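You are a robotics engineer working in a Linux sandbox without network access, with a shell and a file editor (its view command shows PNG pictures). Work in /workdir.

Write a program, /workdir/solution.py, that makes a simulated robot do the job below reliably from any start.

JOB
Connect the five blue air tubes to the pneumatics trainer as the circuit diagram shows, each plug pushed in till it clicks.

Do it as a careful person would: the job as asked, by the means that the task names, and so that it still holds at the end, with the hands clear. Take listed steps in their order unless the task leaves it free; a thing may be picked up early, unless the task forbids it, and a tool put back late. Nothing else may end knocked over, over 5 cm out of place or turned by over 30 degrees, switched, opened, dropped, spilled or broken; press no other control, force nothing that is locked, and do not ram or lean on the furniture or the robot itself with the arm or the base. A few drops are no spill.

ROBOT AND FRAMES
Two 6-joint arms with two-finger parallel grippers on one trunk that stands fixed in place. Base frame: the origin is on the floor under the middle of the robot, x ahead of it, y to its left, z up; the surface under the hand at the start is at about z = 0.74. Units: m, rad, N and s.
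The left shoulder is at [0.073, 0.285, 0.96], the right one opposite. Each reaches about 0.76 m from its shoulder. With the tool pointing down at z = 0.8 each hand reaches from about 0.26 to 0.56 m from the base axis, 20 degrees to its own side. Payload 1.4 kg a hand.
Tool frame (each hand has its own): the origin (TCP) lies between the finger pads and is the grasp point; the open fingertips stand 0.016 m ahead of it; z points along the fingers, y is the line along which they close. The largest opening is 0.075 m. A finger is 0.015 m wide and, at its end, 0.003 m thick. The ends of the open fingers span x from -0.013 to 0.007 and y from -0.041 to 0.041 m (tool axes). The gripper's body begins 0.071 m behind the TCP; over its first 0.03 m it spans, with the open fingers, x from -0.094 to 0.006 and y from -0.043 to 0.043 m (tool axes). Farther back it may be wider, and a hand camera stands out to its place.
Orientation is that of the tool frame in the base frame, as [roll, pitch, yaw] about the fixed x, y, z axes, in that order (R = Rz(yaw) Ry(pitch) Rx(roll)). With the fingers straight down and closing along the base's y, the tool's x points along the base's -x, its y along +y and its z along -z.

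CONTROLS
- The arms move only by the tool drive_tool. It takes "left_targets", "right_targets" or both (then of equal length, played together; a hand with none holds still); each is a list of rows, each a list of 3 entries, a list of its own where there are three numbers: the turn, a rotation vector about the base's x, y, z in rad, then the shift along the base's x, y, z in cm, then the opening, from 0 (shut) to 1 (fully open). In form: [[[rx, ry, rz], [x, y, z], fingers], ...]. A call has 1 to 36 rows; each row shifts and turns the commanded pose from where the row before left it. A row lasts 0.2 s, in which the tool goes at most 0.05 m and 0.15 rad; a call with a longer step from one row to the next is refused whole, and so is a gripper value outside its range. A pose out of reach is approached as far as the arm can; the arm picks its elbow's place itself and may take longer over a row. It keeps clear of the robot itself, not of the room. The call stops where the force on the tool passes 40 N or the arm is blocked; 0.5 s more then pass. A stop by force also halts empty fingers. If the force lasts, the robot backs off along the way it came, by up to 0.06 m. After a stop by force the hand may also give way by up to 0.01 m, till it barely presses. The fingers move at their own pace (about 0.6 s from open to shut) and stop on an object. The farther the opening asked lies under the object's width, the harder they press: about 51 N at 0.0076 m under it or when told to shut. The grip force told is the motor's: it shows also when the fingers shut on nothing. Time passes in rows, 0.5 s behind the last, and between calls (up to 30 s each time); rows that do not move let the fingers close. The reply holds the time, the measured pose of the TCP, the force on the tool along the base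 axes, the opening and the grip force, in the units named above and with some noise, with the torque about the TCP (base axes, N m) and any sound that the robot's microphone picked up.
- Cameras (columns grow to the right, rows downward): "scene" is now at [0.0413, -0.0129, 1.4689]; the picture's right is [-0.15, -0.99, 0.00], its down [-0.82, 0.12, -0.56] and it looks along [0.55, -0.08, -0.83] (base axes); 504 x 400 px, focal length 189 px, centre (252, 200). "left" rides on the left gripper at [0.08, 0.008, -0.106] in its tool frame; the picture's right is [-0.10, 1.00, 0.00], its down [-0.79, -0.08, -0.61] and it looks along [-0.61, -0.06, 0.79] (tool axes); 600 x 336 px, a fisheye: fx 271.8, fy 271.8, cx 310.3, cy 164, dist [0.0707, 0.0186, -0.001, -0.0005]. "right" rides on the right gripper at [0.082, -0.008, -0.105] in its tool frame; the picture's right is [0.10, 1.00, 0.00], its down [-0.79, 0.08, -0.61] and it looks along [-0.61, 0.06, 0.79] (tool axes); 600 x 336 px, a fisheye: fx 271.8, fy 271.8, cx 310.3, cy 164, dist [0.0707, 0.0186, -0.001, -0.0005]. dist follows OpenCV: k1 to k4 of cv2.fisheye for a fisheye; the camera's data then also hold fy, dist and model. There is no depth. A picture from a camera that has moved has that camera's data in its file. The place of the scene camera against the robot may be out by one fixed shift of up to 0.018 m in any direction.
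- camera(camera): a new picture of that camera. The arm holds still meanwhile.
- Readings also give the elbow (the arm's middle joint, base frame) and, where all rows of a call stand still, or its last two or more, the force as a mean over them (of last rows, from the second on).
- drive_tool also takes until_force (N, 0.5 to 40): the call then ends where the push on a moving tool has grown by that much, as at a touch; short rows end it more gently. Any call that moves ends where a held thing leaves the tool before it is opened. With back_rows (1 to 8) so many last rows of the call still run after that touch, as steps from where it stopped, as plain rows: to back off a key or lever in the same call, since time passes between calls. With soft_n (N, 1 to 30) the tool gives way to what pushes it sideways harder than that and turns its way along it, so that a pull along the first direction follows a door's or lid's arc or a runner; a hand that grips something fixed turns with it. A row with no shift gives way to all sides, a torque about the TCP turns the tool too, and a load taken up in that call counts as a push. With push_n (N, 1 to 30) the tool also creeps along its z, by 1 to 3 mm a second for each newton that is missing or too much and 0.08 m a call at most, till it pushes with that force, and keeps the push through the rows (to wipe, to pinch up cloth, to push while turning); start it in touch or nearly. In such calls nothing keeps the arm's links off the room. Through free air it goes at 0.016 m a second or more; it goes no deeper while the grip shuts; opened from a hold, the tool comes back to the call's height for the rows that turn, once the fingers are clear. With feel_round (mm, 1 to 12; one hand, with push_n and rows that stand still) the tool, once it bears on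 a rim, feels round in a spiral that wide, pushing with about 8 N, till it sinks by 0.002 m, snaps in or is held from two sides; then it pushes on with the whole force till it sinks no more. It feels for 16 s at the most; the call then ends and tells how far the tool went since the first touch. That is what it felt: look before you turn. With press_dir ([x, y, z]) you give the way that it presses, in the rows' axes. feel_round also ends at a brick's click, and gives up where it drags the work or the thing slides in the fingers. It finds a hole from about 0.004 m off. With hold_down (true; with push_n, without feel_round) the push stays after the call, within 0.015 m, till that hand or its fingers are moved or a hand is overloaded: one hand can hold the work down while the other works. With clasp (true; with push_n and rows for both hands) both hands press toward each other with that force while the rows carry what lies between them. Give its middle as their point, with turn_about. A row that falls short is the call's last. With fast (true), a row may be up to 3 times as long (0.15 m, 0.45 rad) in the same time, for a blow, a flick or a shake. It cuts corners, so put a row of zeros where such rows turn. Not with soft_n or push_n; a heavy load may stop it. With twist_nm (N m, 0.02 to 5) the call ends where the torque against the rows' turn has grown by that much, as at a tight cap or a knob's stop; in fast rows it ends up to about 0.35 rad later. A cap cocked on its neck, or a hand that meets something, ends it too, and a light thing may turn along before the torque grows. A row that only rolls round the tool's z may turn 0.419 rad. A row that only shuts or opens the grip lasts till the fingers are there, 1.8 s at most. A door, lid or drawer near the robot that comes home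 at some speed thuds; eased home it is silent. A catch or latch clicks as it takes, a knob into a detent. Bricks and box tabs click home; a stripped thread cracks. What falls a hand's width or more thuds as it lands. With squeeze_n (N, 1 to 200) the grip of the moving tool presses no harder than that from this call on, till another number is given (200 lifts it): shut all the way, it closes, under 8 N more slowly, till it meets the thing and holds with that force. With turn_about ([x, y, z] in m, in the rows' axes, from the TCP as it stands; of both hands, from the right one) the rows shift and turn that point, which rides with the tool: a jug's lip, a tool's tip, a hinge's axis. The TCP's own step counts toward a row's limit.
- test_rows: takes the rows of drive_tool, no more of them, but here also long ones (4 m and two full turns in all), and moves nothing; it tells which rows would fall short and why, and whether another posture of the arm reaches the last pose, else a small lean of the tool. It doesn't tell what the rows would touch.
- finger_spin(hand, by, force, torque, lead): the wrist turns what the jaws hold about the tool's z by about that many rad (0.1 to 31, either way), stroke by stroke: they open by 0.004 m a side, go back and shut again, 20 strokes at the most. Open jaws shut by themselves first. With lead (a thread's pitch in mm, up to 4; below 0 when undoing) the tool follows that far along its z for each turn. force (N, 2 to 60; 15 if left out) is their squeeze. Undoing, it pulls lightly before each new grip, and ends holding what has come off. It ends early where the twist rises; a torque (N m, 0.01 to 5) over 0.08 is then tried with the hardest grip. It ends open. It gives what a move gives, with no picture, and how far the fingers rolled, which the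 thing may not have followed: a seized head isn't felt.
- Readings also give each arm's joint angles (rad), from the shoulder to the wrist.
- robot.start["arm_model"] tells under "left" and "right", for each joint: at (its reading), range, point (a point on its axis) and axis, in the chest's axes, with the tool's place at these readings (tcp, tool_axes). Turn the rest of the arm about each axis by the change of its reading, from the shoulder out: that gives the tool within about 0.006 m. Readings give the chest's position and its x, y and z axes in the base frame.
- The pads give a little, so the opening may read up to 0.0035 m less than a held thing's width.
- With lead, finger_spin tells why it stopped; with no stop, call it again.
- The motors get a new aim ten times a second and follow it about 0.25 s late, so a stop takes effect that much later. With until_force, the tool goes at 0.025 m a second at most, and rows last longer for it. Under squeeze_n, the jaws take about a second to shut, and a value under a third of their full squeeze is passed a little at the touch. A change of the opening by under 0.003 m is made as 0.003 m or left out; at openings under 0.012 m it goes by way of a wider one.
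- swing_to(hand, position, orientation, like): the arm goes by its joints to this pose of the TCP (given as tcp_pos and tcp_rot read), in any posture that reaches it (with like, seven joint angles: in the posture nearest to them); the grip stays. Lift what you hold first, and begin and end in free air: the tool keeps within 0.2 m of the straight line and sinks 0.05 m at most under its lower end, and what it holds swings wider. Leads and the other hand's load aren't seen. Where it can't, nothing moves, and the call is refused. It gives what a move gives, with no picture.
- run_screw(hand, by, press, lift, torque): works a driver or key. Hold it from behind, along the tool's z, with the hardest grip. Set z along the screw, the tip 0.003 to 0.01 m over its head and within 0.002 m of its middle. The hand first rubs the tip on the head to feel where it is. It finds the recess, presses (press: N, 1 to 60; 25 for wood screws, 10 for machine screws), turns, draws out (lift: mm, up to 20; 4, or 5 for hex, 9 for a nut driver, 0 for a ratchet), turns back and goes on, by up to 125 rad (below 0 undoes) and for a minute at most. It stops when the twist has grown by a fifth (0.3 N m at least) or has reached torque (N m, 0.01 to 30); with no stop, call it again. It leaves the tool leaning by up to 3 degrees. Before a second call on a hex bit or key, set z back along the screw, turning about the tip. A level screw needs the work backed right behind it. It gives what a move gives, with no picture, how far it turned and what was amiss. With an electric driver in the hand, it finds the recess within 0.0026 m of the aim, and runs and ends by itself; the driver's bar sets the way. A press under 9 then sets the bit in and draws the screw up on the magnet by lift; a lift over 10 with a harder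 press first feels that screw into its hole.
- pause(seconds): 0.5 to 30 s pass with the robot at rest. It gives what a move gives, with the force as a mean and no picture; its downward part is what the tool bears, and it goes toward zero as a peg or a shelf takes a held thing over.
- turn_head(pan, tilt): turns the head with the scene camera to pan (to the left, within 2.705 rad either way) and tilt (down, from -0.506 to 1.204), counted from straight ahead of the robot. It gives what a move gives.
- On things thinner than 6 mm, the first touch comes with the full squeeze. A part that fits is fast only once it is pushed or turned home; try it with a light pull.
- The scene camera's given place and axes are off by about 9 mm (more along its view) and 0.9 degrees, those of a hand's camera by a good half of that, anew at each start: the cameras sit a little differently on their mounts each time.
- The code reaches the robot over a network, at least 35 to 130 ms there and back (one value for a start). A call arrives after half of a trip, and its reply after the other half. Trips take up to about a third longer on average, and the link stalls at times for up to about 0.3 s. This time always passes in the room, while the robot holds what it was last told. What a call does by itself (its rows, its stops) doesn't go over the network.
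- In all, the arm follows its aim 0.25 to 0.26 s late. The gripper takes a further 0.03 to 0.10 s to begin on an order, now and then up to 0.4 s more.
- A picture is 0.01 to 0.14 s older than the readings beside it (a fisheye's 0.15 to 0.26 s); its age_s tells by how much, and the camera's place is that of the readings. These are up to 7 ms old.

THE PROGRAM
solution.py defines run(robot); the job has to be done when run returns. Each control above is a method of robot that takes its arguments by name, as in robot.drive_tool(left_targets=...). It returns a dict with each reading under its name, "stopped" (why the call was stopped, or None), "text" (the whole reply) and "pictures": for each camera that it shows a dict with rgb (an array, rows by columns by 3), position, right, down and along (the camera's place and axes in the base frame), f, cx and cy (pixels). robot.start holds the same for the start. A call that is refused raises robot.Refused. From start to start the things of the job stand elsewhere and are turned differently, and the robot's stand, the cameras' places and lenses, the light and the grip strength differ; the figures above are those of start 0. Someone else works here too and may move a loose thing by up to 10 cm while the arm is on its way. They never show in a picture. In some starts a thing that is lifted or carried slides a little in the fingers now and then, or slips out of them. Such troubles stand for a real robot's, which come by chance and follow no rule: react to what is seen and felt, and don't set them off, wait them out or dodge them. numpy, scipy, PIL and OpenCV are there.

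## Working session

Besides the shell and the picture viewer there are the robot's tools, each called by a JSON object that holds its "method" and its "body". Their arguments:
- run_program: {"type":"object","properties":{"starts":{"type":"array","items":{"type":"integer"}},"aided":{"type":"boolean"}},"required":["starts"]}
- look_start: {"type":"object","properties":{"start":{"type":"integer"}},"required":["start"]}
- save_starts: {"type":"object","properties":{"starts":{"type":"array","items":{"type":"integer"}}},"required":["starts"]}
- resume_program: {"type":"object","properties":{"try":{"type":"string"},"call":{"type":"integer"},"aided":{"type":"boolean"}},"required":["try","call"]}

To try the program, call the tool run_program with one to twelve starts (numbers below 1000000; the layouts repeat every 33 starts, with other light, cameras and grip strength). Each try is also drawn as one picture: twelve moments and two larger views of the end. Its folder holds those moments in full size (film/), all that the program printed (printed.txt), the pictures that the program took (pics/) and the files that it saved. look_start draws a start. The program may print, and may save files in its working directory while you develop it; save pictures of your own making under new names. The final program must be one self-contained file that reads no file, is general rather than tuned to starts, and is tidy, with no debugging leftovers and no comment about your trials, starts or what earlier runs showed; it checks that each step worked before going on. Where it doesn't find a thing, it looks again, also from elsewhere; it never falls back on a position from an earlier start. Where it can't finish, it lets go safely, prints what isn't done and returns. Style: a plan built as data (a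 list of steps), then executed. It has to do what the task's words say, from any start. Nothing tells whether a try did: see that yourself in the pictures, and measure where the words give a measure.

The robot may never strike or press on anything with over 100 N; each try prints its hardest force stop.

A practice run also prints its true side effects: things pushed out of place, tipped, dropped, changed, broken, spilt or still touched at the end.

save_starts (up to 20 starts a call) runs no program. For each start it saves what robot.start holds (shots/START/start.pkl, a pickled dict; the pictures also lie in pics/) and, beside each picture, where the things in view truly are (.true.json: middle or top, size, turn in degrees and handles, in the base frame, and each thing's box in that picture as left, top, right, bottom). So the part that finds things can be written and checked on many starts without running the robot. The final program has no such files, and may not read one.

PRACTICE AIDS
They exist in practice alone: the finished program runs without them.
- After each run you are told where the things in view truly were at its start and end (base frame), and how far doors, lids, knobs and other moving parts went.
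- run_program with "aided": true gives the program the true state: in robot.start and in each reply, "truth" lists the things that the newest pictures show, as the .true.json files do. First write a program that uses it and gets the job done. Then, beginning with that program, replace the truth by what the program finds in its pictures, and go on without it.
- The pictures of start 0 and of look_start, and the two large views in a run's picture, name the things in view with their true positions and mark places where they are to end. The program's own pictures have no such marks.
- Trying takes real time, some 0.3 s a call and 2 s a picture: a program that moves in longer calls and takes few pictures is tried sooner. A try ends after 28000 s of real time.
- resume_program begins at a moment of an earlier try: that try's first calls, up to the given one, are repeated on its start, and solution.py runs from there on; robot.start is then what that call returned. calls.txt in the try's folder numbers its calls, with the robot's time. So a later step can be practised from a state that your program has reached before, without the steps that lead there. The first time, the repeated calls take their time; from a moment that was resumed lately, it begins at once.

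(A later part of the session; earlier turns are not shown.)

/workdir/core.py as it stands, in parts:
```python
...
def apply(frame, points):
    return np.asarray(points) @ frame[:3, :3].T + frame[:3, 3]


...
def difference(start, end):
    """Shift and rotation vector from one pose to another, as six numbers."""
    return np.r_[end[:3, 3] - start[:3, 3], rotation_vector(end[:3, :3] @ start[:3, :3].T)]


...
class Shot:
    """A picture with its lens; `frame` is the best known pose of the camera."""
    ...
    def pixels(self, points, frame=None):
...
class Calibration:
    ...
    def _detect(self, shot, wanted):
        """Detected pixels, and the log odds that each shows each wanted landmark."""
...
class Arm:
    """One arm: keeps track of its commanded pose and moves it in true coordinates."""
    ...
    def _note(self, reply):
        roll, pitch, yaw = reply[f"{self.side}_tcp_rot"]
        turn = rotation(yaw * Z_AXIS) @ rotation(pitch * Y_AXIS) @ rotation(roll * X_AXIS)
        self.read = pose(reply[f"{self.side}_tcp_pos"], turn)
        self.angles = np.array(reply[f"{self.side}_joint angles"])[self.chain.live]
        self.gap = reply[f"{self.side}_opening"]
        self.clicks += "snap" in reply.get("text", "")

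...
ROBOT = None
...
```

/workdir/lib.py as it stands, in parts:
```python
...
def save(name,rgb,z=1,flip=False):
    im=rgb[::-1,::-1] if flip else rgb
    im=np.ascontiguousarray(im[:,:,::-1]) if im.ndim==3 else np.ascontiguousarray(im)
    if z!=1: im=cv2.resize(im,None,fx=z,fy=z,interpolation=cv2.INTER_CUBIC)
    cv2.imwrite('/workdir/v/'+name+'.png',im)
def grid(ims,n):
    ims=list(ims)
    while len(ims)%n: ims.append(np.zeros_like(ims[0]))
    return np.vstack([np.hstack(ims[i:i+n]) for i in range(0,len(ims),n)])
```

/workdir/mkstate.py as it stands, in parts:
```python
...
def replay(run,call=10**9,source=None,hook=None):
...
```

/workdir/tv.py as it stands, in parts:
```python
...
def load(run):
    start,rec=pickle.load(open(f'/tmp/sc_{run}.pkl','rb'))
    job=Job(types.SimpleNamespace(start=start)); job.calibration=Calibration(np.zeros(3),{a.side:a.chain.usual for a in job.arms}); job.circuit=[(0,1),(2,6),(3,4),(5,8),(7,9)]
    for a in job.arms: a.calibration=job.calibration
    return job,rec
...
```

```bash
cd /workdir; cat src/5_job.py src/9_debug.py dev_log.py dev_run.py
```

```text
# ---------------------------------------------------------------- the job

TILTS = {0.3: 0.1, 0.45: 0.0, 0.6: 0.15}
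CARRY_HEIGHT = 0.065
DRAG_COST = 1.3
ATTEMPTS = 12


@dataclass
class Wish:
    """A plug that might go into a port next, and the places to which it could be dragged first."""
    plug: Plug
    port: int
    cost: float
    places: list
    doubt: float = 0.0


class Job:
    def __init__(self, robot):
        self.robot = robot
        self.arms = [Arm(robot, side) for side in ("left", "right")]
        self.calibration = None
        self.circuit = None
        self.seated = set()
        self.busy = None
        self.tilts = {}

    @property
    def trainer(self):
        return self.calibration.trainer

    def landmarks(self):
        """Which ports and dots may serve to place a picture."""
        return np.array([port not in self.seated for port in range(len(PORTS))]
                        + [self.circuit is None] * len(DOTS))

    def use(self, arm):
        """Give the table to one arm; the other waits at the side."""
        if self.busy not in (None, arm):
            self.busy.park()
        self.busy = arm

    def before_trainer(self, distance, y, height, tilt, yaw=0.0):
        """A hand pose at a distance from the ports, a base y and a height over the table."""
        origin = self.trainer[:3, 3]
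        heading = self.calibration.values[3]
        x = origin[0] - np.tan(heading) * (y - origin[1]) - distance
        return hand_pose([x, y, origin[2] - PORT_HEIGHT + height], tilt, heading + yaw)

    def locate_trainer(self):
        for arm in self.arms:
            arm.park()
        for pan, tilt in ((0, 0.95), (0.25, 0.85), (-0.25, 0.85), (0, 0.7)):
            self.robot.turn_head(pan=pan, tilt=tilt)
            self.robot.pause(seconds=0.5)
            trainer = find_trainer(Shot(self.robot.camera(camera="scene")["pictures"]["scene"]))
            if trainer is not None:
                self.calibration = Calibration(trainer, {arm.side: arm.chain.usual for arm in self.arms})
                for arm in self.arms:
                    arm.calibration = self.calibration
                return
        raise Trouble("the trainer is not to be seen")

    def calibrate(self, arm):
        """Look at the trainer from far and near, and at the hand's own fingertips."""
        self.use(arm)
        inner = 0.04 * arm.sign
        outer = np.clip(apply(self.trainer, PORTS[0 if arm.sign > 0 else -1])[1], -0.42, 0.42)
        middle, inward = (inner + outer) / 2, -arm.sign
        views = [(0.17, middle, 0.25, 0.5, 0.15 * inward), (0.13, inner, 0.26, 0.95, 0),
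                 (0.14, outer, 0.13, 0.45, 0.4 * inward), (0.07, outer, 0.07, 0.45, 0),
                 (0.07, middle, 0.07, 0.35, -0.15 * inward), (0.09, inner, 0.07, 0.55, 0.1 * inward),
                 (0.20, middle, 0.07, 0.3, -0.35 * inward)]
        spare = [(0.2, middle, 0.2, 0.1, 0), (0.1, middle, 0.2, 0.7, 0.3 * inward),
                 (0.15, outer, 0.25, 0.2, 0.3 * inward)]
        backdrop, good = 0, 0
        for number, view in enumerate(views + spare):
            if number >= len(views) and good >= len(views) - 1 and arm.side in self.calibration.fingertips:
                return
            target = self.before_trainer(*view)
            if arm.room(target) < 0 or (view[2] < 0.1 and good < 2):
                debug("skip view", number, arm.room(target))
                continue
            arm.travel(target)
            sighting = arm.look(self.landmarks())
            good += len(sighting.landmarks) >= 3
            backdrop = np.maximum(backdrop, sighting.shot.rgb.mean(-1))
            tips = find_fingertips(sighting.shot, backdrop, arm.camera_in_tool)
            if tips is not None and good:
                self.calibration.add_fingertips(arm.side, sighting.shot, arm.camera_in_tool, tips)
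        if good < 4 or arm.side not in self.calibration.fingertips:
            raise Trouble(f"the {arm.side} camera could not be calibrated")

    def read_circuit(self):
        for y, height, tilt in ((0.1, 0.28, 0.9), (0.0, 0.32, 0.8), (0.2, 0.24, 1.0), (None, 0, 0)):
            clear = [sighting for sighting in self.calibration.sightings
                     if sum(i >= len(PORTS) for i in sighting.landmarks) >= 4]
            for sighting in clear:
                self.calibration.place(sighting)
            self.circuit = read_diagram([sighting.shot for sighting in clear], self.calibration.board)
            if self.circuit or y is None:
                break
            for arm in self.arms:
                self.use(arm)
                arm.travel(self.before_trainer(0.12, y * arm.sign, height, tilt))
                arm.look(self.landmarks())
        if not self.circuit:
            raise Trouble("the diagram cannot be read")

    # ------------------------------------------------------------ looking

    def port_frame(self, port):
        return self.trainer @ pose(PORTS[port])

    def arm_for(self, y):
        if self.busy is not None and y * self.busy.sign > -0.04:
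            return self.busy
        return self.arms[0 if y > 0 else 1]

    def gaze(self, arm, distance, y, height, tilt):
        """A picture from the given place, or from as near to it as the arm gets."""
        for back in np.arange(0, 1.01, 0.1):
            target = self.before_trainer(distance + back * (0.2 - distance), y + back * (0.25 * arm.sign - y),
                                         height, tilt + 0.4 * back)
            if arm.room(target) > 0.03:
                break
        arm.travel(target)
        return arm.look(self.landmarks()).shot

    def survey(self, y):
        arm = self.arm_for(y)
        self.use(arm)
        arm.rise()
        outermost = self.port_frame(0 if arm.sign > 0 else -1)[1, 3] * arm.sign - 0.04
        y = arm.sign * np.clip(arm.sign * y, 0.0, max(outermost, 0.1))
        shots = [self.gaze(arm, distance, y + aside * arm.sign, height, tilt) for distance, aside, height, tilt in
                 ((0.12, 0.07, 0.17, 0.0), (0.23, 0.09, 0.18, -0.1), (0.23, -0.08, 0.18, -0.1), (0.12, -0.06, 0.17, 0.0))]
        scene = Scene(shots, self.calibration, self.seated, [pair for pair in self.circuit if set(pair) <= self.seated])
        debug_scene(scene)
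        return scene

    # ------------------------------------------------------------ choosing

    def tilts_at(self, arm, port):
        """The tilts with which an arm can push a plug into a port, with their costs."""
        if (arm, port) not in self.tilts:
            costs = {}
            for tilt, cost in TILTS.items():
                room = arm.room(self.port_frame(port) @ hand_pose([-0.022, 0, 0.011], tilt))
                if room > 0.15:
                    costs[tilt] = cost + 2 * max(0.4 - room, 0)
            self.tilts[arm, port] = costs
        return self.tilts[arm, port]

    def landing(self, first, second, spread):
        """Where the free plug lies when its tube runs from the first port in a bow spread by an angle."""
        side = np.sign(PORT_Y[second] - PORT_Y[first])
        place = [-0.004 - 0.13 * spread, PORT_Y[first] + side * (TUBE_SPAN + 0.07 * spread), PLUG_RADIUS]
        return Plug(apply(self.calibration.table, place), self.calibration.values[3] + side * spread, 0.0)

    def new_tube_wishes(self, scene, pair):
        """Each end of each loose tube, for the port on its side; the leftmost tube is best."""
        free = [plug for plug in scene.loose if scene.partner.get(plug) not in scene.seated.values()]
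        middles = [np.mean([scene.curve(end)[:15, 1].mean() for end in (plug, scene.partner.get(plug, plug))])
                   for plug in free]
        for plug, middle in zip(free, middles):
            first, second = sorted(pair, reverse=not scene.is_left_end(plug))
            drag = (self.port_frame(first)[1, 3] - plug.centre[1]) * np.sign(second - first)
            obstacles = scene.obstacles(plug, whole_tube=True)
            landings = [self.landing(first, second, np.clip(spread + 8 * drag, 0.1, 1.1)) for spread in (0.2, 0.5)]
            cost = (np.mean([min(crowding(other, obstacles, scene.table), 1.5) for other in landings])
                    + 3 * abs(drag) + 20 * (max(middles) - middle)
                    + 2 * (plug not in scene.partner) + 5 * max(0.5 - plug.score, 0))
            turned = plug.yaw - np.clip(plug.yaw, -1.2, 1.2) * (abs(plug.yaw) > 0.6)
            y = apply(inverse(scene.table), plug.centre)[1]
            yield Wish(plug, first, cost, [Plug(apply(scene.table, [x, y + aside, PLUG_RADIUS]), turned, 0.0)
                                           for x in (-0.05, -0.09, -0.13) for aside in np.linspace(-0.12, 0.12, 9)])

    def other_end_wishes(self, scene, pair):
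        """The free end of the tube that is in one of the pair's ports."""
        first, second = pair if pair[0] in self.seated else pair[::-1]
        plug = scene.partner.get(scene.seated[first])
        certainty = scene.certainty(scene.seated[first])
        debug("certainty", certainty)
        debug_partner(scene, scene.seated[first], plug)
        if plug:
            places = [self.landing(first, second, spread) for spread in np.linspace(0, 1.2, 9)]
            yield Wish(plug, second, 0.0, places, doubt=0.6 * max(8 - certainty, 0))

    def direct_grasps(self, scene, wish):
        obstacles = scene.obstacles(wish.plug)
        for arm in self.arms:
            grasp = best_grasp(arm, wish.plug, obstacles, scene.table, self.tilts_at(arm, wish.port))
            if grasp:
                grasp.port = wish.port
                grasp.cost += wish.cost + wish.doubt + 0.2 * (arm is not self.busy)
                yield grasp

    def dragging_grasps(self, scene, wish):
        """Grasps on the plug or its tube that drag the plug to a better place."""
        plug, obstacles = wish.plug, scene.obstacles(wish.plug)
        places = []
        for place in wish.places:
            if np.linalg.norm(place.centre - plug.centre) > 0.022:
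                reached = any(self.tilts_at(arm, wish.port) and arm.room(Grasp(arm, place).hand) > 0.05
                              for arm in self.arms)
                distance = abs(place.centre[1] - self.port_frame(wish.port)[1, 3])
                cost = crowding(place, obstacles, scene.table) + (2 * distance if reached else 2 + 10 * distance)
                places.append((cost, place))
        for handle, arm in itertools.product(scene.handles(plug), self.arms):
            grasp = best_grasp(arm, handle, obstacles, scene.table, {0.0: 0.0, 0.35: 0.1},
                               [-0.01 * (handle is plug)])
            if grasp is None:
                continue
            goals = []
            for cost, place in places:
                turn = turn_about(plug.centre, wrapped(place.yaw - plug.yaw) * Z_AXIS)
                goal = shifted(turn @ grasp.hand, (place.centre - plug.centre) * [1, 1, 0] + 0.004 * Z_AXIS)
                goals.append((cost + drag_cost(grasp.hand, goal, obstacles), goal))
            for cost, goal in sorted(goals, key=lambda entry: entry[0])[:5]:
                if arm.room(goal) > 0.02:
                    grasp.goal = goal
                    grasp.cost += wish.cost + cost + 14 * np.linalg.norm(handle.centre - plug.centre)
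                    yield grasp
                    break

    def choose(self, scene, wishes, tried):
        """The best next grasp; those like the ones already tried cost more."""
        def cost(grasp):
            alike = [other for other in tried if (other.port is None) == (grasp.port is None)]
            near = sum(np.linalg.norm(other.plug.centre - grasp.plug.centre) < 0.012 for other in alike)
            return grasp.cost + 1.5 * near + (grasp.port is None) * (DRAG_COST + 0.7 * len(alike))

        grasps = [grasp for wish in wishes for grasp in self.direct_grasps(scene, wish)]
        for wish in sorted(wishes, key=lambda wish: wish.cost)[:3]:
            if wish.cost + DRAG_COST < min(map(cost, grasps), default=np.inf):
                grasps += self.dragging_grasps(scene, wish)
        debug("options", [(g.arm.side[0], g.port, round(float(g.plug.centre[1]), 3), round(float(cost(g)), 1)) for g in sorted(grasps, key=cost)[:5]])
        return min(grasps, key=cost, default=None)

    # ------------------------------------------------------------ handling

    def reach_for(self, grasp, scene):
        """Bring the open fingers round the grasp's plug or tube; a plug is measured anew on the way."""
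        arm, shots = grasp.arm, scene.shots
        arm.opening = grasp.gap / FULL_OPENING
        if arm is not self.busy:
            self.use(arm)
            x, y = apply(inverse(scene.table), grasp.plug.centre)[0], grasp.plug.centre[1]
            shots = [self.gaze(arm, 0.08 - x, y + aside * arm.sign, 0.15, 0.0) for aside in (0.08, -0.06)]
        hover = grasp.hand @ pose(-0.04 * Z_AXIS)
        arm.travel(shifted(hover, 0.06 * Z_AXIS), hover)
        close_up = arm.look(self.landmarks()).shot
        if grasp.plug in scene.loose:
            plug = fit_plug(shots + [close_up], grasp.plug, scene.table[2, 3])
            still_there = plug_scores([close_up], np.r_[plug.centre, plug.yaw, plug.pitch][None], 2.5)[0]
            debug("refit", (plug.centre - grasp.plug.centre) * 1e3, plug.score, still_there, debug_error(plug.frame))
            if still_there[[DARK, BRASS]].max() < 0.2:
                raise Trouble("the plug is no longer where it was seen")
            grasp.plug = plug
        hand = grasp.hand
        arm.approach(hand @ pose(-0.012 * Z_AXIS), 0.012 * hand[:3, 2], grasp.gap / 2 - PLUG_RADIUS - 0.002)
        arm.glide(shifted(arm.to_read(hand), arm.aim_off), stride=0.005, rest=1)
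        debug("at grasp", difference(hand, arm.true) * 1e3)

    def drag(self, grasp):
        grasp.arm.grip(0.003)
        debug("closed on tube", grasp.arm.gap)
        if grasp.arm.gap < 0.004:
            raise Trouble("the fingers did not close on the tube")
        grasp.arm.carry(shifted(grasp.hand, 0.006 * Z_AXIS), grasp.goal)

    def close_on(self, grasp):
        """Grip the plug; returns its frame in the tool's."""
        grasp.arm.grip(0.0)
        debug("closed", grasp.arm.gap, difference(grasp.hand, grasp.arm.true) * 1e3)
        if not grasp.arm.holds_plug:
            raise Trouble("the fingers did not close on the plug")
        held = inverse(grasp.arm.true) @ grasp.plug.frame
        return pose(held[:3, 3] * [1, 0, 1], rotation(np.arctan2(-held[2, 0], held[0, 0]) * Y_AXIS))

    def hand_for(self, held, port, tip):
        """The tool's pose that puts the held plug's tip at a place in a port's frame."""
        return self.port_frame(port) @ pose(tip - PLUG_TIP * X_AXIS) @ inverse(held)

    def see_held(self, arm, held, weights):
        shot = arm.look(self.landmarks(), holding=True).shot
        frame, scores = fit_held_plug(shot, arm.true @ held, weights)
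        debug("held", arm.gap, debug_error(arm.true @ held), debug_error(frame), scores)
        if not arm.holds_plug or scores.max() < 0.4:
            raise Trouble("the plug has slipped")
        return inverse(arm.true) @ frame

    def over_table(self, port):
        """The hand's pose in which the held plug is seen against the table."""
        place = apply(self.port_frame(port), [-0.14, 0, CARRY_HEIGHT + 0.015 - PORT_HEIGHT])
        return hand_pose(place, 0.3, self.calibration.values[3])

    def present(self, arm, held, port):
        """See how the plug sits in the fingers, then bring it before the port."""
        for _ in range(3):
            arm.carry(self.over_table(port))
            arm.glide(rest=1)
            held = self.see_held(arm, held, [0.4, 0.25, 0.35])
            arm.carry(self.hand_for(held, port, [-0.035, 0, 0.012]))
            arm.travel(self.hand_for(held, port, [-0.012, 0, 0]), stride=0.015)
            again = self.see_held(arm, held, [0, 0.4, 0.6])
            if np.linalg.norm(apply(again, COLLAR * X_AXIS) - apply(held, COLLAR * X_AXIS)) < 0.002:
                break
        return held

    def push_home(self, arm, held, port):
        """Push firmly, and once more if the plug moved in without a click."""
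        along, clicks, start = self.port_frame(port)[:3, 0], arm.clicks, arm.read
        for force in (22, 26):
            ran = arm.press(shifted(arm.read, 0.003 * along), apply(held, PLUG_TIP * X_AXIS), along,
                            [5, force, force, force, 5])
            debug("pulse", force, (arm.read - start)[:3, 3] * 1e3, arm.clicks > clicks)
            if arm.clicks > clicks or not ran or (arm.read - start)[:3, 3] @ along < 0.001:
                break

    def insert(self, arm, held, port):
        """Feel for the port's mouth and push; tells whether the plug clicked."""
        frame, tip, clicks = self.port_frame(port), apply(held, PLUG_TIP * X_AXIS), arm.clicks
        along = frame[:3, 0]

        def tip_place():
            return apply(inverse(frame) @ arm.true, tip)

        search = TipSearch(unit(tip_place() - (inverse(frame) @ arm.true @ arm.camera_in_tool)[:3, 3]))
        for _ in range(4):
            aim = search.best_aim()
            arm.approach(self.hand_for(held, port, aim - 0.002 * X_AXIS), 0.010 * along, 0.001, 3)
            arm.press(arm.to_read(self.hand_for(held, port, aim)), tip, along, [1.5, 3, 5, 5])
            touch = tip_place()
            search.touched(touch)
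            debug("probe", aim * 1e3, touch * 1e3, search.chance(touch))
            if search.chance(touch) > 0.35:
                self.push_home(arm, held, port)
                search.missed(touch)
            if arm.clicks > clicks:
                return True
            arm.glide(arm.read, shifted(arm.read, -(0.015 + max(tip_place()[0], 0)) * along), stride=0.02)
            if not arm.holds_plug:
                raise Trouble("the plug has slipped")
            arm.travel(self.hand_for(held, port, aim - 0.012 * X_AXIS))
        return False

    def deliver(self, grasp):
        """Take the plug to its port; if that fails it is laid back where it was."""
        arm, port, table = grasp.arm, grasp.port, self.calibration.table
        held = self.close_on(grasp)
        x, _, height = apply(inverse(table), grasp.plug.centre)
        raised = shifted(arm.true, 0.015 * Z_AXIS)
        lifted = shifted(arm.true, [min(-0.05 - x, 0), 0, max(CARRY_HEIGHT - height, 0.02)])
        try:
            arm.carry(raised, lifted)
            for _ in range(3):
                held = self.present(arm, held, port)
                if self.insert(arm, held, port):
                    self.seated.add(port)
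                    return
            raise Trouble(f"the plug does not go into {PORT_NAMES[port]}")
        except Trouble:
            if arm.gap > 0.002:
                back = shifted(arm.read, min(-0.06 - apply(inverse(table), arm.true[:3, 3])[0], 0) * X_AXIS)
                arm.glide(back, arm.to_read(lifted), arm.to_read(shifted(raised, -0.01 * Z_AXIS)), stride=0.02)
            raise

    def let_go(self, arm, gap=0.024):
        arm.glide(arm.read, stride=0.02, rest=1)
        arm.grip(gap)
        arm.glide(arm.read @ pose(-0.05 * Z_AXIS), stride=0.02)
        arm.rise()

    def plug_in(self, pair):
        """Bring one more plug into one of the pair's ports."""
        started = self.seated & set(pair)
        home = np.mean([self.port_frame(port)[1, 3] for port in pair])
        if started:
            first, second = pair if pair[0] in started else pair[::-1]
            home = self.landing(first, second, 0.0).centre[1]
        elsewhere = itertools.cycle([home - 0.12, home + 0.12] + ([home] if started else [-0.3, 0.3, 0.0]))
        y, tried = home, []
        for _ in range(ATTEMPTS):
            scene = self.survey(y)
            wishes = list((self.other_end_wishes if started else self.new_tube_wishes)(scene, pair))
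            grasp = self.choose(scene, wishes, tried)
            if grasp is None:
                debug("no grasp")
                y = next(elsewhere)
                continue
            debug("GRASP", pair, grasp.arm.side, grasp.port, apply(inverse(scene.table), grasp.plug.centre), grasp.plug.yaw, grasp.tilt, grasp.place, grasp.gap, grasp.cost, None if grasp.goal is None else difference(grasp.hand, grasp.goal))
            if abs(grasp.plug.centre[1] - y) > 0.25:
                y = grasp.plug.centre[1]
                continue
            tried.append(grasp)
            try:
                self.reach_for(grasp, scene)
                if grasp.port is None:
                    self.drag(grasp)
                else:
                    self.deliver(grasp)
                    return
            except Trouble as trouble:
                debug("TROUBLE", trouble)
            finally:
                self.let_go(grasp.arm, min(grasp.gap, 0.024))
        raise Trouble("no plug could be brought in")

    def connect(self, pair):
        while not set(pair) <= self.seated:
            self.plug_in(pair)



ROBOT = None
def debug(*items):
    with np.printoptions(suppress=True, precision=3, linewidth=200):
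        text=' '.join(str(np.array(i) if isinstance(i, list) and i and isinstance(i[0], (float, np.floating)) else (round(float(i), 4) if isinstance(i, (float, np.floating)) else (i.round(1) if isinstance(i,np.ndarray) and i.dtype.kind=='f' and abs(i).max()>1.01 else i))) for i in items)
    if ROBOT is None: print(text)
    else: ROBOT.note(text)
def true_plugs():
    return [t for t in (getattr(ROBOT,'truth',None) or []) if t['name']=='tube plug']
def debug_error(frame):
    T=true_plugs()
    if not T: return None
    t=min(T,key=lambda t:np.linalg.norm(t['centre']-frame[:3,3]))
    return np.r_[(frame[:3,3]-t['centre'])*1e3,(np.degrees(np.arctan2(frame[1,0],frame[0,0]))-t['yaw'])%180-90,np.degrees(np.arcsin(frame[2,0])),t['tilt']-90]
def debug_scene(scene):
    if ROBOT is not None: ROBOT.scene(scene)
def debug_partner(scene,seated,plug):
    T=true_plugs()
    if len(T)%2 or not T: return plug
    i=int(np.argmin([np.linalg.norm(t['centre']-seated.centre) for t in T])); c=np.array(T[i^1]['centre'])
    right=min(scene.loose,key=lambda p:np.linalg.norm(p.centre-c),default=None)
    if right is None or np.linalg.norm(right.centre-c)>0.012: debug('PARTNER NOT FOUND',c); return plug
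    debug('partner','ok' if right is plug else 'WRONG',(c-seated.centre)*1e3,np.degrees(right.yaw))
    return right

import pickle, traceback
class Logged:
    """robot proxy that records every call"""
    def __init__(s, robot):
        global ROBOT
        ROBOT=s; s._r=robot; s.start=robot.start; s.Refused=robot.Refused; s.log=[('start',{},robot.start)]; s.truth=robot.start.get('truth'); s.notes=[]; s.scenes=[]; s.extra={}
    def __getattr__(s, name):
        def call(**kw):
            r=getattr(s._r,name)(**kw); s.log.append((name,kw,r))
            if name=='camera': s.truth=r.get('truth')
            if 'heard' in r['text'] and 'snap' not in r['text']: s.note('HEARD '+r['text'].split('heard')[1][:60])
            return r
        return call
    def note(s,text): s.notes.append(f'{len(s.log)-1} {text}')
    def scene(s,scene):
        s.scenes.append((len(s.log)-1,[(sh.read_frame,sh.frame) for sh in scene.shots],sorted(scene.seated)))
    def dump(s,extra=None):
        open('notes.txt','w').write('\n'.join(s.notes)+'\n'); pickle.dump((s.log,dict(s.extra,scenes=s.scenes,extra=extra)),open('log.pkl','wb'))
def run(robot):
    robot=Logged(robot); job=Job(robot)
    try:
        job.locate_trainer()
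        for arm in job.arms: job.calibrate(arm)
        job.read_circuit()
        for pair in sorted(job.circuit,key=max):
            job.connect(pair)
        job.survey(0.2); job.survey(-0.2)
        job.busy.park(); robot.camera(camera='scene')
    except Exception: debug(traceback.format_exc()); print(traceback.format_exc()[-200:])
    finally: print('seated',len(job.seated),'calls',len(robot.log)); robot.dump(job.calibration.values)
```

```bash
cd /workdir; cat nt.sh showpics.py t35.py t33.py t30.py; ls runs; free -m; df -h . | tail -1
```

```text
#!/bin/bash
# nt.sh RUN FROM TO : condensed notes
awk -v a=${2:-0} -v b=${3:-99999} '$1>=a && $1<=b' runs/$1/notes.txt | grep -vE "approach|lag|at grasp|closed 0|refit|held 0|probe|pulse 22.*True|partner ok|certainty [1-9][0-9]\.|diagram" | cut -c1-${4:-170}
import sys,lib,cv2,pickle,numpy as np
log,_=pickle.load(open(f'runs/{sys.argv[1]}/log.pkl','rb')); ims=[]
for c in sys.argv[2:]:
    i=int(c)
    while log[i][0]!='camera': i-=1
    h=log[i][1]['camera']; im=np.array(log[i][2]['pictures'][h]['rgb']); im=im[::-1,::-1] if h!='scene' else cv2.resize(im[60:330,10:494],(600,336))
    im=np.ascontiguousarray(im); cv2.putText(im,f'{i} {h}',(5,20),0,0.6,(255,255,0),2); ims.append(im)
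lib.save('a',lib.grid(ims,3 if len(ims)>4 else 2),1 if len(ims)>4 else 1.3)
import sys,pickle,numpy as np,mkstate
rows=[]
def hook(m):
    old=m.Arm.look
    def look(self,wanted,holding=False):
        s=old(self,wanted,holding)
        c=self.calibration
        res=np.abs(c._term(s)[0]).max() if s.landmarks else 0
        nop=c.bend(s.side,s.posture)@s.shot.read_frame@c.mount(s.side)
        d=m.difference(nop,s.shot.frame)
        rows.append((len(m.ROBOT.log)-1,self.side,s.landmarks,res,self.play*1e3,self.angles,m.ROBOT.log[-1][2]['pictures'][self.side].get('age_s'),(self.command-self.read)[:3,3]*1e3))
        return s
    m.Arm.look=look
m,out=mkstate.replay(sys.argv[1],int(sys.argv[3]),hook=hook)
np.set_printoptions(linewidth=220,precision=1,suppress=True)
for r in rows:
    if r[0]>=int(sys.argv[2]): print(*r[:3],'%.1f'%r[3],r[4],r[5].round(2).tolist(),*r[6:])
"""offline: run the new chooser on the scenes of an old run"""
import sys,pickle,numpy as np,mkstate,time,importlib,core
rec=[]
def hook(m):
    def ds(s):
        fr=sys._getframe(2); job=fr.f_locals['self']
        rec.append((m.ROBOT and len(m.ROBOT.log)-1,s.shots,job.calibration.values.copy(),set(job.seated),fr.f_locals.get('pair'),job.busy.side,job.calibration.usual))
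    m.debug_scene=ds
m,out=mkstate.replay(sys.argv[1],hook=hook)
log,_=pickle.load(open(f'runs/{sys.argv[1]}/log.pkl','rb'))
def sh(s):
    n=core.Shot.__new__(core.Shot); n.__dict__.update(s.__dict__); return n
pickle.dump(({k:v for k,v in log[0][2].items()},[(c,[sh(s) for s in shots],v,se,p,b) for c,shots,v,se,p,b,u in rec]),open(f'/tmp/sc_{sys.argv[1]}.pkl','wb'))
import pickle,sys,numpy as np
log,ex=pickle.load(open(f'runs/{sys.argv[1]}/log.pkl','rb'))
for i,(n,kw,r) in enumerate(log):
    if i>=int(sys.argv[2]) and i<=int(sys.argv[3]) and r.get('truth'):
        T=[t for t in r['truth'] if t['name']=='tube plug']
        print(i,n,' | '.join('%.3f %.3f %.3f %d %d'%(*t['centre'],t['yaw'],t['tilt']) for t in T), r.get('left_ft_force'))
002_start1
005_start1
006_start1
007_start1
007_start28
008_start1
009_start1
010_start1
011_start1
012_start1
013_start1
014_start1
014_start28
014_start7
015_start1
016_start1
017_start19
017_start4
018_start0
018_start11
018_start12
018_start15
018_start18
018_start24
018_start25
018_start30
018_start31
018_start5
018_start6
018_start9
019_start0
019_start9
020_start0
021_start0
022_start0
022_start24
022_start5
022_start9
023_start14
023_start15
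023_start19
023_start25
023_start3
023_start31
023_start5
023_start9
               total        used        free      shared  buff/cache   available
Mem:            3984         312        2887          13        1016        3672
Swap:              0           0           0
/dev/vda        252G  5.3G   76G   7% /
```

```bash
cd /workdir; export OMP_NUM_THREADS=1 OPENBLAS_NUM_THREADS=1; cat mkstate.py; ./nt.sh 023_start25 250 480 | head -60; python3 showpics.py 023_start25 294 296 298 300
```

```text
"""replay a logged run offline up to a call and pickle the Job:  mkstate.py RUN CALL"""
import sys,pickle,types,copyreg,io,os,numpy as np
class Stop(BaseException): pass
def replay(run,call=10**9,source=None,hook=None):
    log,ex=pickle.load(open(f'/workdir/runs/{run}/log.pkl','rb'))
    m=types.ModuleType('sol'); sys.modules['sol']=m
    exec(compile(open(source or f'/workdir/runs/{run}/solution.py').read(),'sol','exec'),m.__dict__)
    out={}
    class R:
        start=log[0][2]; Refused=RuntimeError; n=0
        def __getattr__(s,name):
            def f(**kw):
                if R.n>=min(call,len(log)-1):
                    if not out:
                        fr=sys._getframe(); loc={}
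                        while fr: loc={**fr.f_locals,**loc} if fr.f_code.co_filename=='sol' else loc; fr=fr.f_back
                        job=loc['job']
                        for a in job.arms:
                            c=m.Arm(R,a.side)
                            for n,k,r in log[1:R.n+1]:
                                if n=='camera': continue
                                c._note(r)
                                for w,p,o in k.get(a.side+'_targets',[]): c.command=m.advanced(c.command,np.r_[np.array(p)/100,w]); c.opening=o
                                if r['stopped'] and a.side+'_targets' in k: c.command=c.read
                            a.command,a.opening=c.command,c.opening
                        out.update(job=job,loc=loc,blob=dumps(m,(job,{k:loc[k] for k in('held','port','pair') if k in loc})))
                    raise Stop
                R.n+=1; assert log[R.n][0]==name,(R.n,name,log[R.n][0]); return log[R.n][2]
            return f
    m.Logged.dump=lambda s,*a:None
    if hook: hook(m)
    try: m.run(R())
    except Stop: pass
    return m,out
def dumps(m,obj):
    class P(pickle.Pickler):
        def persistent_id(s,o):
            if isinstance(o,m.Logged): return 'robot'
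            if isinstance(o,np.ndarray) and o.size>50000: return 'none'
    f=io.BytesIO(); P(f).dump(obj); return f.getvalue()
if __name__=='__main__':
    m,out=replay(sys.argv[1],int(sys.argv[2])); open('/workdir/state.pkl','wb').write(out['blob']); print(len(out['blob']),out['job'].seated)
256 options [('l', 6, 0.146, 0.0)]
256 GRASP (2, 6) left 6 [-0.019 -0.209  0.007] -0.0681 0.45 -0.01 0.03 0.0 None
296 options [('r', 8, -0.06, 2.1), ('r', 5, -0.108, 5.1), ('r', 8, -0.284, 6.5), ('l', None, 0.017, 11.1), ('r', None, 0.017, 11.1)]
296 GRASP (5, 8) right 8 [-0.08  -0.414  0.008] 0.2276 0.45 -0.01 0.03 2.0722 None
340 options [('r', 5, -0.231, 0.1)]
340 GRASP (5, 8) right 5 [-0.046 -0.586  0.006] -0.3353 0.45 -0.01 0.03 0.1404 None
442 pulse 22 [  9.4 -20.6 -20.2] False
443 pulse 26 [ 17.1 -28.4 -22.7] False
```

View /workdir/v/a.png

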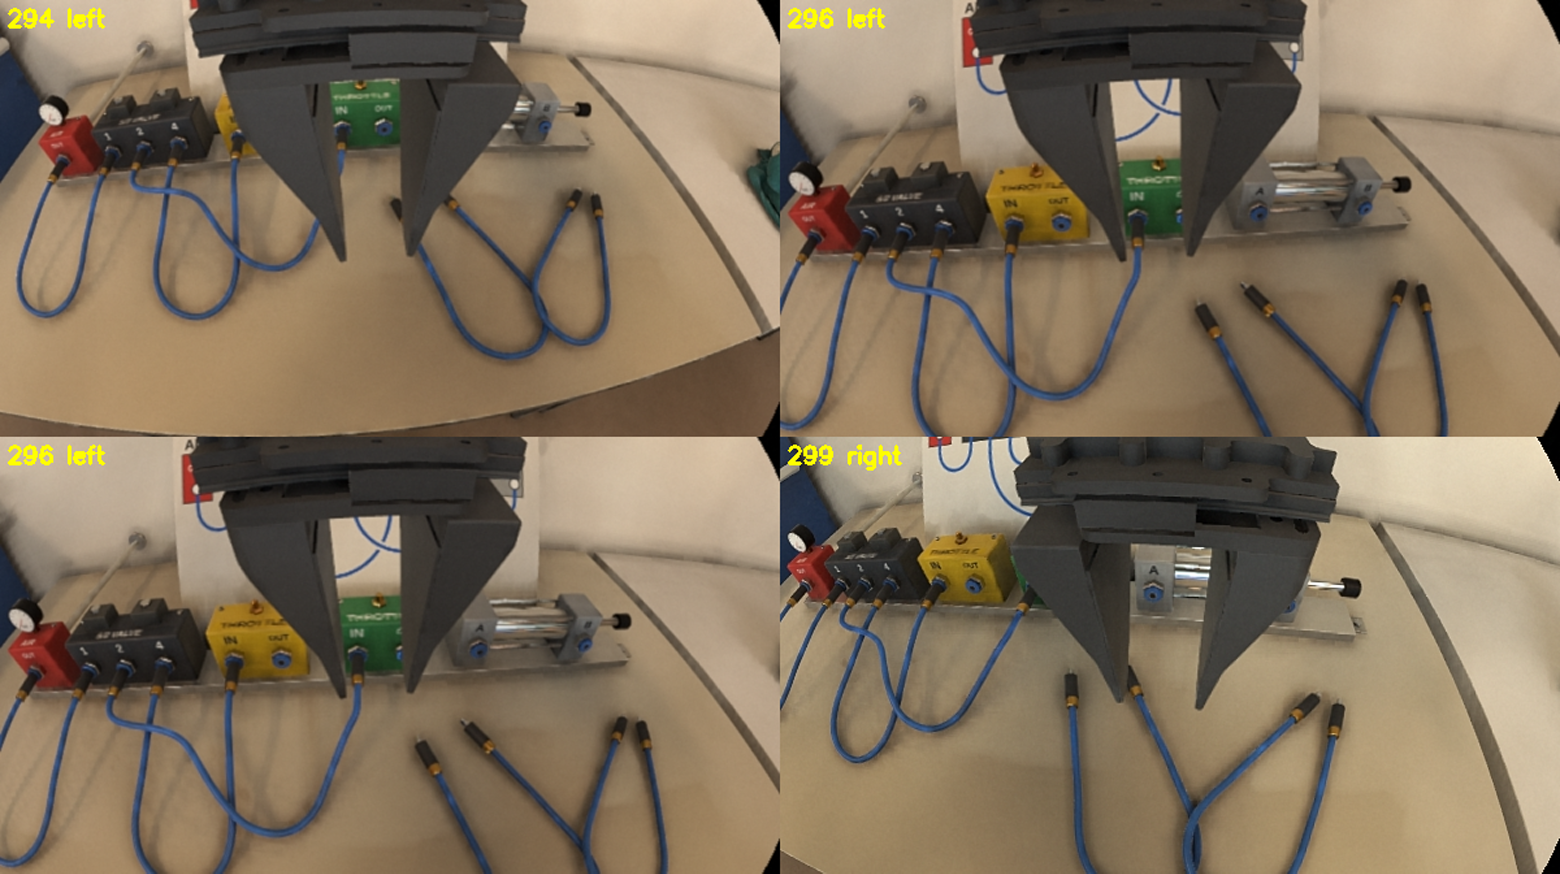

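```bash
cd /workdir; export OMP_NUM_THREADS=1 OPENBLAS_NUM_THREADS=1; cat > t36.py <<'E'
import pickle,sys,numpy as np
np.set_printoptions(linewidth=200,precision=1,suppress=True)
for run in sys.argv[1:]:
    log,ex=pickle.load(open(f'runs/{run}/log.pkl','rb'))
    D=[]
    for i,(n,kw,r) in enumerate(log):
        if n=='camera' and kw['camera']!='scene':
            s=kw['camera']; p=log[i-1][2]
            d=(np.array(r[s+'_tcp_pos'])-p[s+'_tcp_pos'])*1e3
            da=(np.array(r[s+'_joint angles'])-p[s+'_joint angles'])*1e3
            D.append(np.linalg.norm(d))
            if np.linalg.norm(d)>1.0 or i in(290,292,294,296): print(run,i,s,d,da,'dt %.2f'%(r['clock']-p['clock']),r['pictures'][s].get('age_s'), 'rows',len(log[i-1][1].get(s+'_targets',[])),'dur %.2f'%(p['clock']-log[i-2][2]['clock']))
    print(run,np.percentile(D,[50,90,99,100]))
E
python3 t36.py 023_start25 023_start31; python3 t35.py 023_start25 286 304
```

```text
seated 6 calls 305
290 left [] 0.0 [0. 0. 0. 0. 0. 0.] [0.52, 0.92, 0.81, 1.49, 1.59, 0.55] 0.241 [-0.6  4.7  5.3]
292 left [] 0.0 [0. 0. 0. 0. 0. 0.] [0.58, 0.51, 1.48, 1.32, 1.54, 0.61] 0.234 [-0.2  0.7  3.6]
294 left [np.int64(7), np.int64(9)] 0.8 [-1.1  0.2  0.2  0.8 -0.1  0.5] [0.78, 0.74, 1.08, 1.41, 1.57, 0.81] 0.223 [-0.7  3.3  1.4]
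296 left [] 0.0 [0. 0. 0. 0. 0. 0.] [0.66, 0.97, 0.66, 1.5, 1.63, 0.69] 0.229 [-3.1  3.8 -2.5]
299 right [np.int64(8), np.int64(5)] 0.9 [-2.7  0.   0.1  0.3  0.8  0.5] [0.43, 0.46, 1.62, 0.99, 1.56, 0.44] 0.192 [ 1.6 -0.5  0.3]
301 right [np.int64(9), np.int64(8)] 0.8 [-1.2 -0.1 -0.  -0.2  1.4 -0.6] [0.71, 0.77, 1.1, 1.18, 1.56, 0.72] 0.193 [-0.8 -0.4 -0.7]
303 right [np.int64(9), np.int64(7), np.int64(8)] 1.1 [ 3.  -0.1 -0.3 -0.7 -0.5 -0.6] [0.59, 0.62, 1.75, 0.34, 1.69, 0.36] 0.197 [ 0.1 -2.1 -2.6]Traceback (most recent call last):
  File "/workdir/t36.py", line 9, in <module>
    d=(np.array(r[s+'_tcp_pos'])-p[s+'_tcp_pos'])*1e3
                ~^^^^^^^^^^^^^^
KeyError: 'left_tcp_pos'
```

```bash
cd /workdir; export OMP_NUM_THREADS=1 OPENBLAS_NUM_THREADS=1; cat > t36.py <<'E'
import pickle,sys,numpy as np,core
np.set_printoptions(linewidth=200,precision=1,suppress=True)
for run in sys.argv[1:]:
    log,ex=pickle.load(open(f'runs/{run}/log.pkl','rb'))
    D=[]
    cit={s:core.Arm(type('R',(),{'start':log[0][2]}),s) for s in('left','right')}
    for i,(n,kw,r) in enumerate(log):
        if n=='camera' and kw['camera']!='scene':
            s=kw['camera']; p=log[i-1][2]
            if not D: print(r.keys(), r['pictures'][s].keys(), r['text'])
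            if s+'_tcp_pos' not in p: continue
            a=cit[s]; a._note(p)
            d=core.difference(a.read@a.camera_in_tool,core.Shot(r['pictures'][s]).read_frame)*1e3
            D.append(np.linalg.norm(d[:3]))
            if D[-1]>1.5 or i in(290,292,294,296): print(run,i,s,d,r['pictures'][s].get('age_s'), 'rows',len(log[i-1][1].get(s+'_targets',[])),'dur %.2f'%(p['clock']-[x[2]['clock'] for x in log[:i-1] if 'clock' in x[2]][-1]))
    print(run,np.percentile(D,[50,90,99,100]))
E
python3 t36.py 023_start25 023_start31
```

```text
dict_keys(['stopped', 'text', 'taken', 'truth', 'pictures']) dict_keys(['position', 'right', 'down', 'along', 'f', 'cx', 'cy', 'fy', 'dist', 'model', 'age_s', 'rgb']) taken
023_start25 290 left [-0.   0.5  0.5 -1.9 -1.5  1.5] 0.241 rows 5 dur 1.60
023_start25 292 left [ 0.3  0.1 -0.3 -0.6 -1.3  0.6] 0.234 rows 5 dur 1.80
023_start25 294 left [-0.2  0.1 -0.1 -0.1 -1.6  0.1] 0.223 rows 4 dur 1.60
023_start25 296 left [-0.3 -0.1 -0.4  0.3 -0.7  2.1] 0.229 rows 4 dur 1.70
023_start25 548 right [ 1.8 -0.6 -0.4  0.6  0.5 -2.7] 0.194 rows 5 dur 2.10
023_start25 550 right [ 0.7 -1.6 -0.2 -2.   1.2  0.7] 0.174 rows 10 dur 6.00
023_start25 [0.5 0.9 1.6 1.9]
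dict_keys(['stopped', 'text', 'taken', 'truth', 'pictures']) dict_keys(['position', 'right', 'down', 'along', 'f', 'cx', 'cy', 'fy', 'dist', 'model', 'age_s', 'rgb']) taken
023_start31 290 right [-1.   0.   0.2  0.8  1.2  0.1] 0.192 rows 9 dur 6.30
023_start31 [0.4 0.7 1.2 1.3]
```

```bash
cd /workdir; export OMP_NUM_THREADS=1 OPENBLAS_NUM_THREADS=1; cat > t37.py <<'E'
import sys,pickle,numpy as np,mkstate,cv2,lib
np.set_printoptions(linewidth=220,precision=1,suppress=True)
calls=[int(c) for c in sys.argv[2:]]; ims=[]
def hook(m):
    old=m.Arm.look
    def look(self,wanted,holding=False):
        s=old(self,wanted,holding); n=len(m.ROBOT.log)-1
        if n in calls:
            c=self.calibration
            found,odds=c._detect(s.shot,wanted)
            px=s.shot.pixels(np.vstack([m.apply(c.trainer,m.PORTS),m.apply(c.board,m.DOTS)]))
            print(n,'found',found.tolist() and found.round(1).tolist(),'\n exp',px[:10].round(1).tolist(), s.landmarks)
            im=cv2.resize(s.shot.rgb.astype(np.uint8),None,fx=2,fy=2,interpolation=cv2.INTER_CUBIC)
            for p in px: cv2.circle(im,tuple(np.int32(p*2+1)),3,(255,0,0),1)
            for p in found: cv2.circle(im,tuple(np.int32(p*2+1)),6,(0,255,0),1)
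            for t in m.ROBOT.truth:
                if t['name']=='tube plug': cv2.circle(im,tuple(np.int32(s.shot.pixels(np.array(t['centre']))*2+1)),3,(255,255,0),-1)
            ims.append(np.ascontiguousarray(im[::-1,::-1]))
        return s
    m.Arm.look=look
m,out=mkstate.replay(sys.argv[1],max(calls)+1,hook=hook)
print(out['job'].calibration.values[:8]*1e3, out['job'].calibration.values[8:27]*1e3)
lib.save('a',lib.grid(ims,1),1)
E
python3 t37.py 023_start25 290 296
```

```text
290 found [[319.4, 184.0], [220.5, 190.4], [168.6, 192.9]] 
 exp [[540.5, 163.4], [490.7, 168.1], [458.4, 170.9], [423.0, 173.9], [360.6, 178.8], [320.4, 181.6], [259.0, 185.6], [222.0, 187.7], [170.1, 190.5], [97.8, 193.7]] []
296 found [[383.1, 161.6], [230.3, 169.6], [148.4, 174.0]] 
 exp [[570.4, 154.8], [528.5, 158.0], [501.2, 160.1], [471.1, 162.3], [416.6, 166.1], [379.9, 168.6], [320.5, 172.4], [282.6, 174.8], [226.6, 178.0], [144.2, 182.5]] []
seated 6 calls 298
[ 538.   355.   782.9    3.7  163.4 -367.9  111.   -22.1] [ -6.9  -1.8   9.5 -96.  -19.5 -34.8   1.1   0.6   5.5   1.7  -0.    0.3   0.4  -2.4   3.7  -7.4  -0.3  -1.7  -1.5]
```

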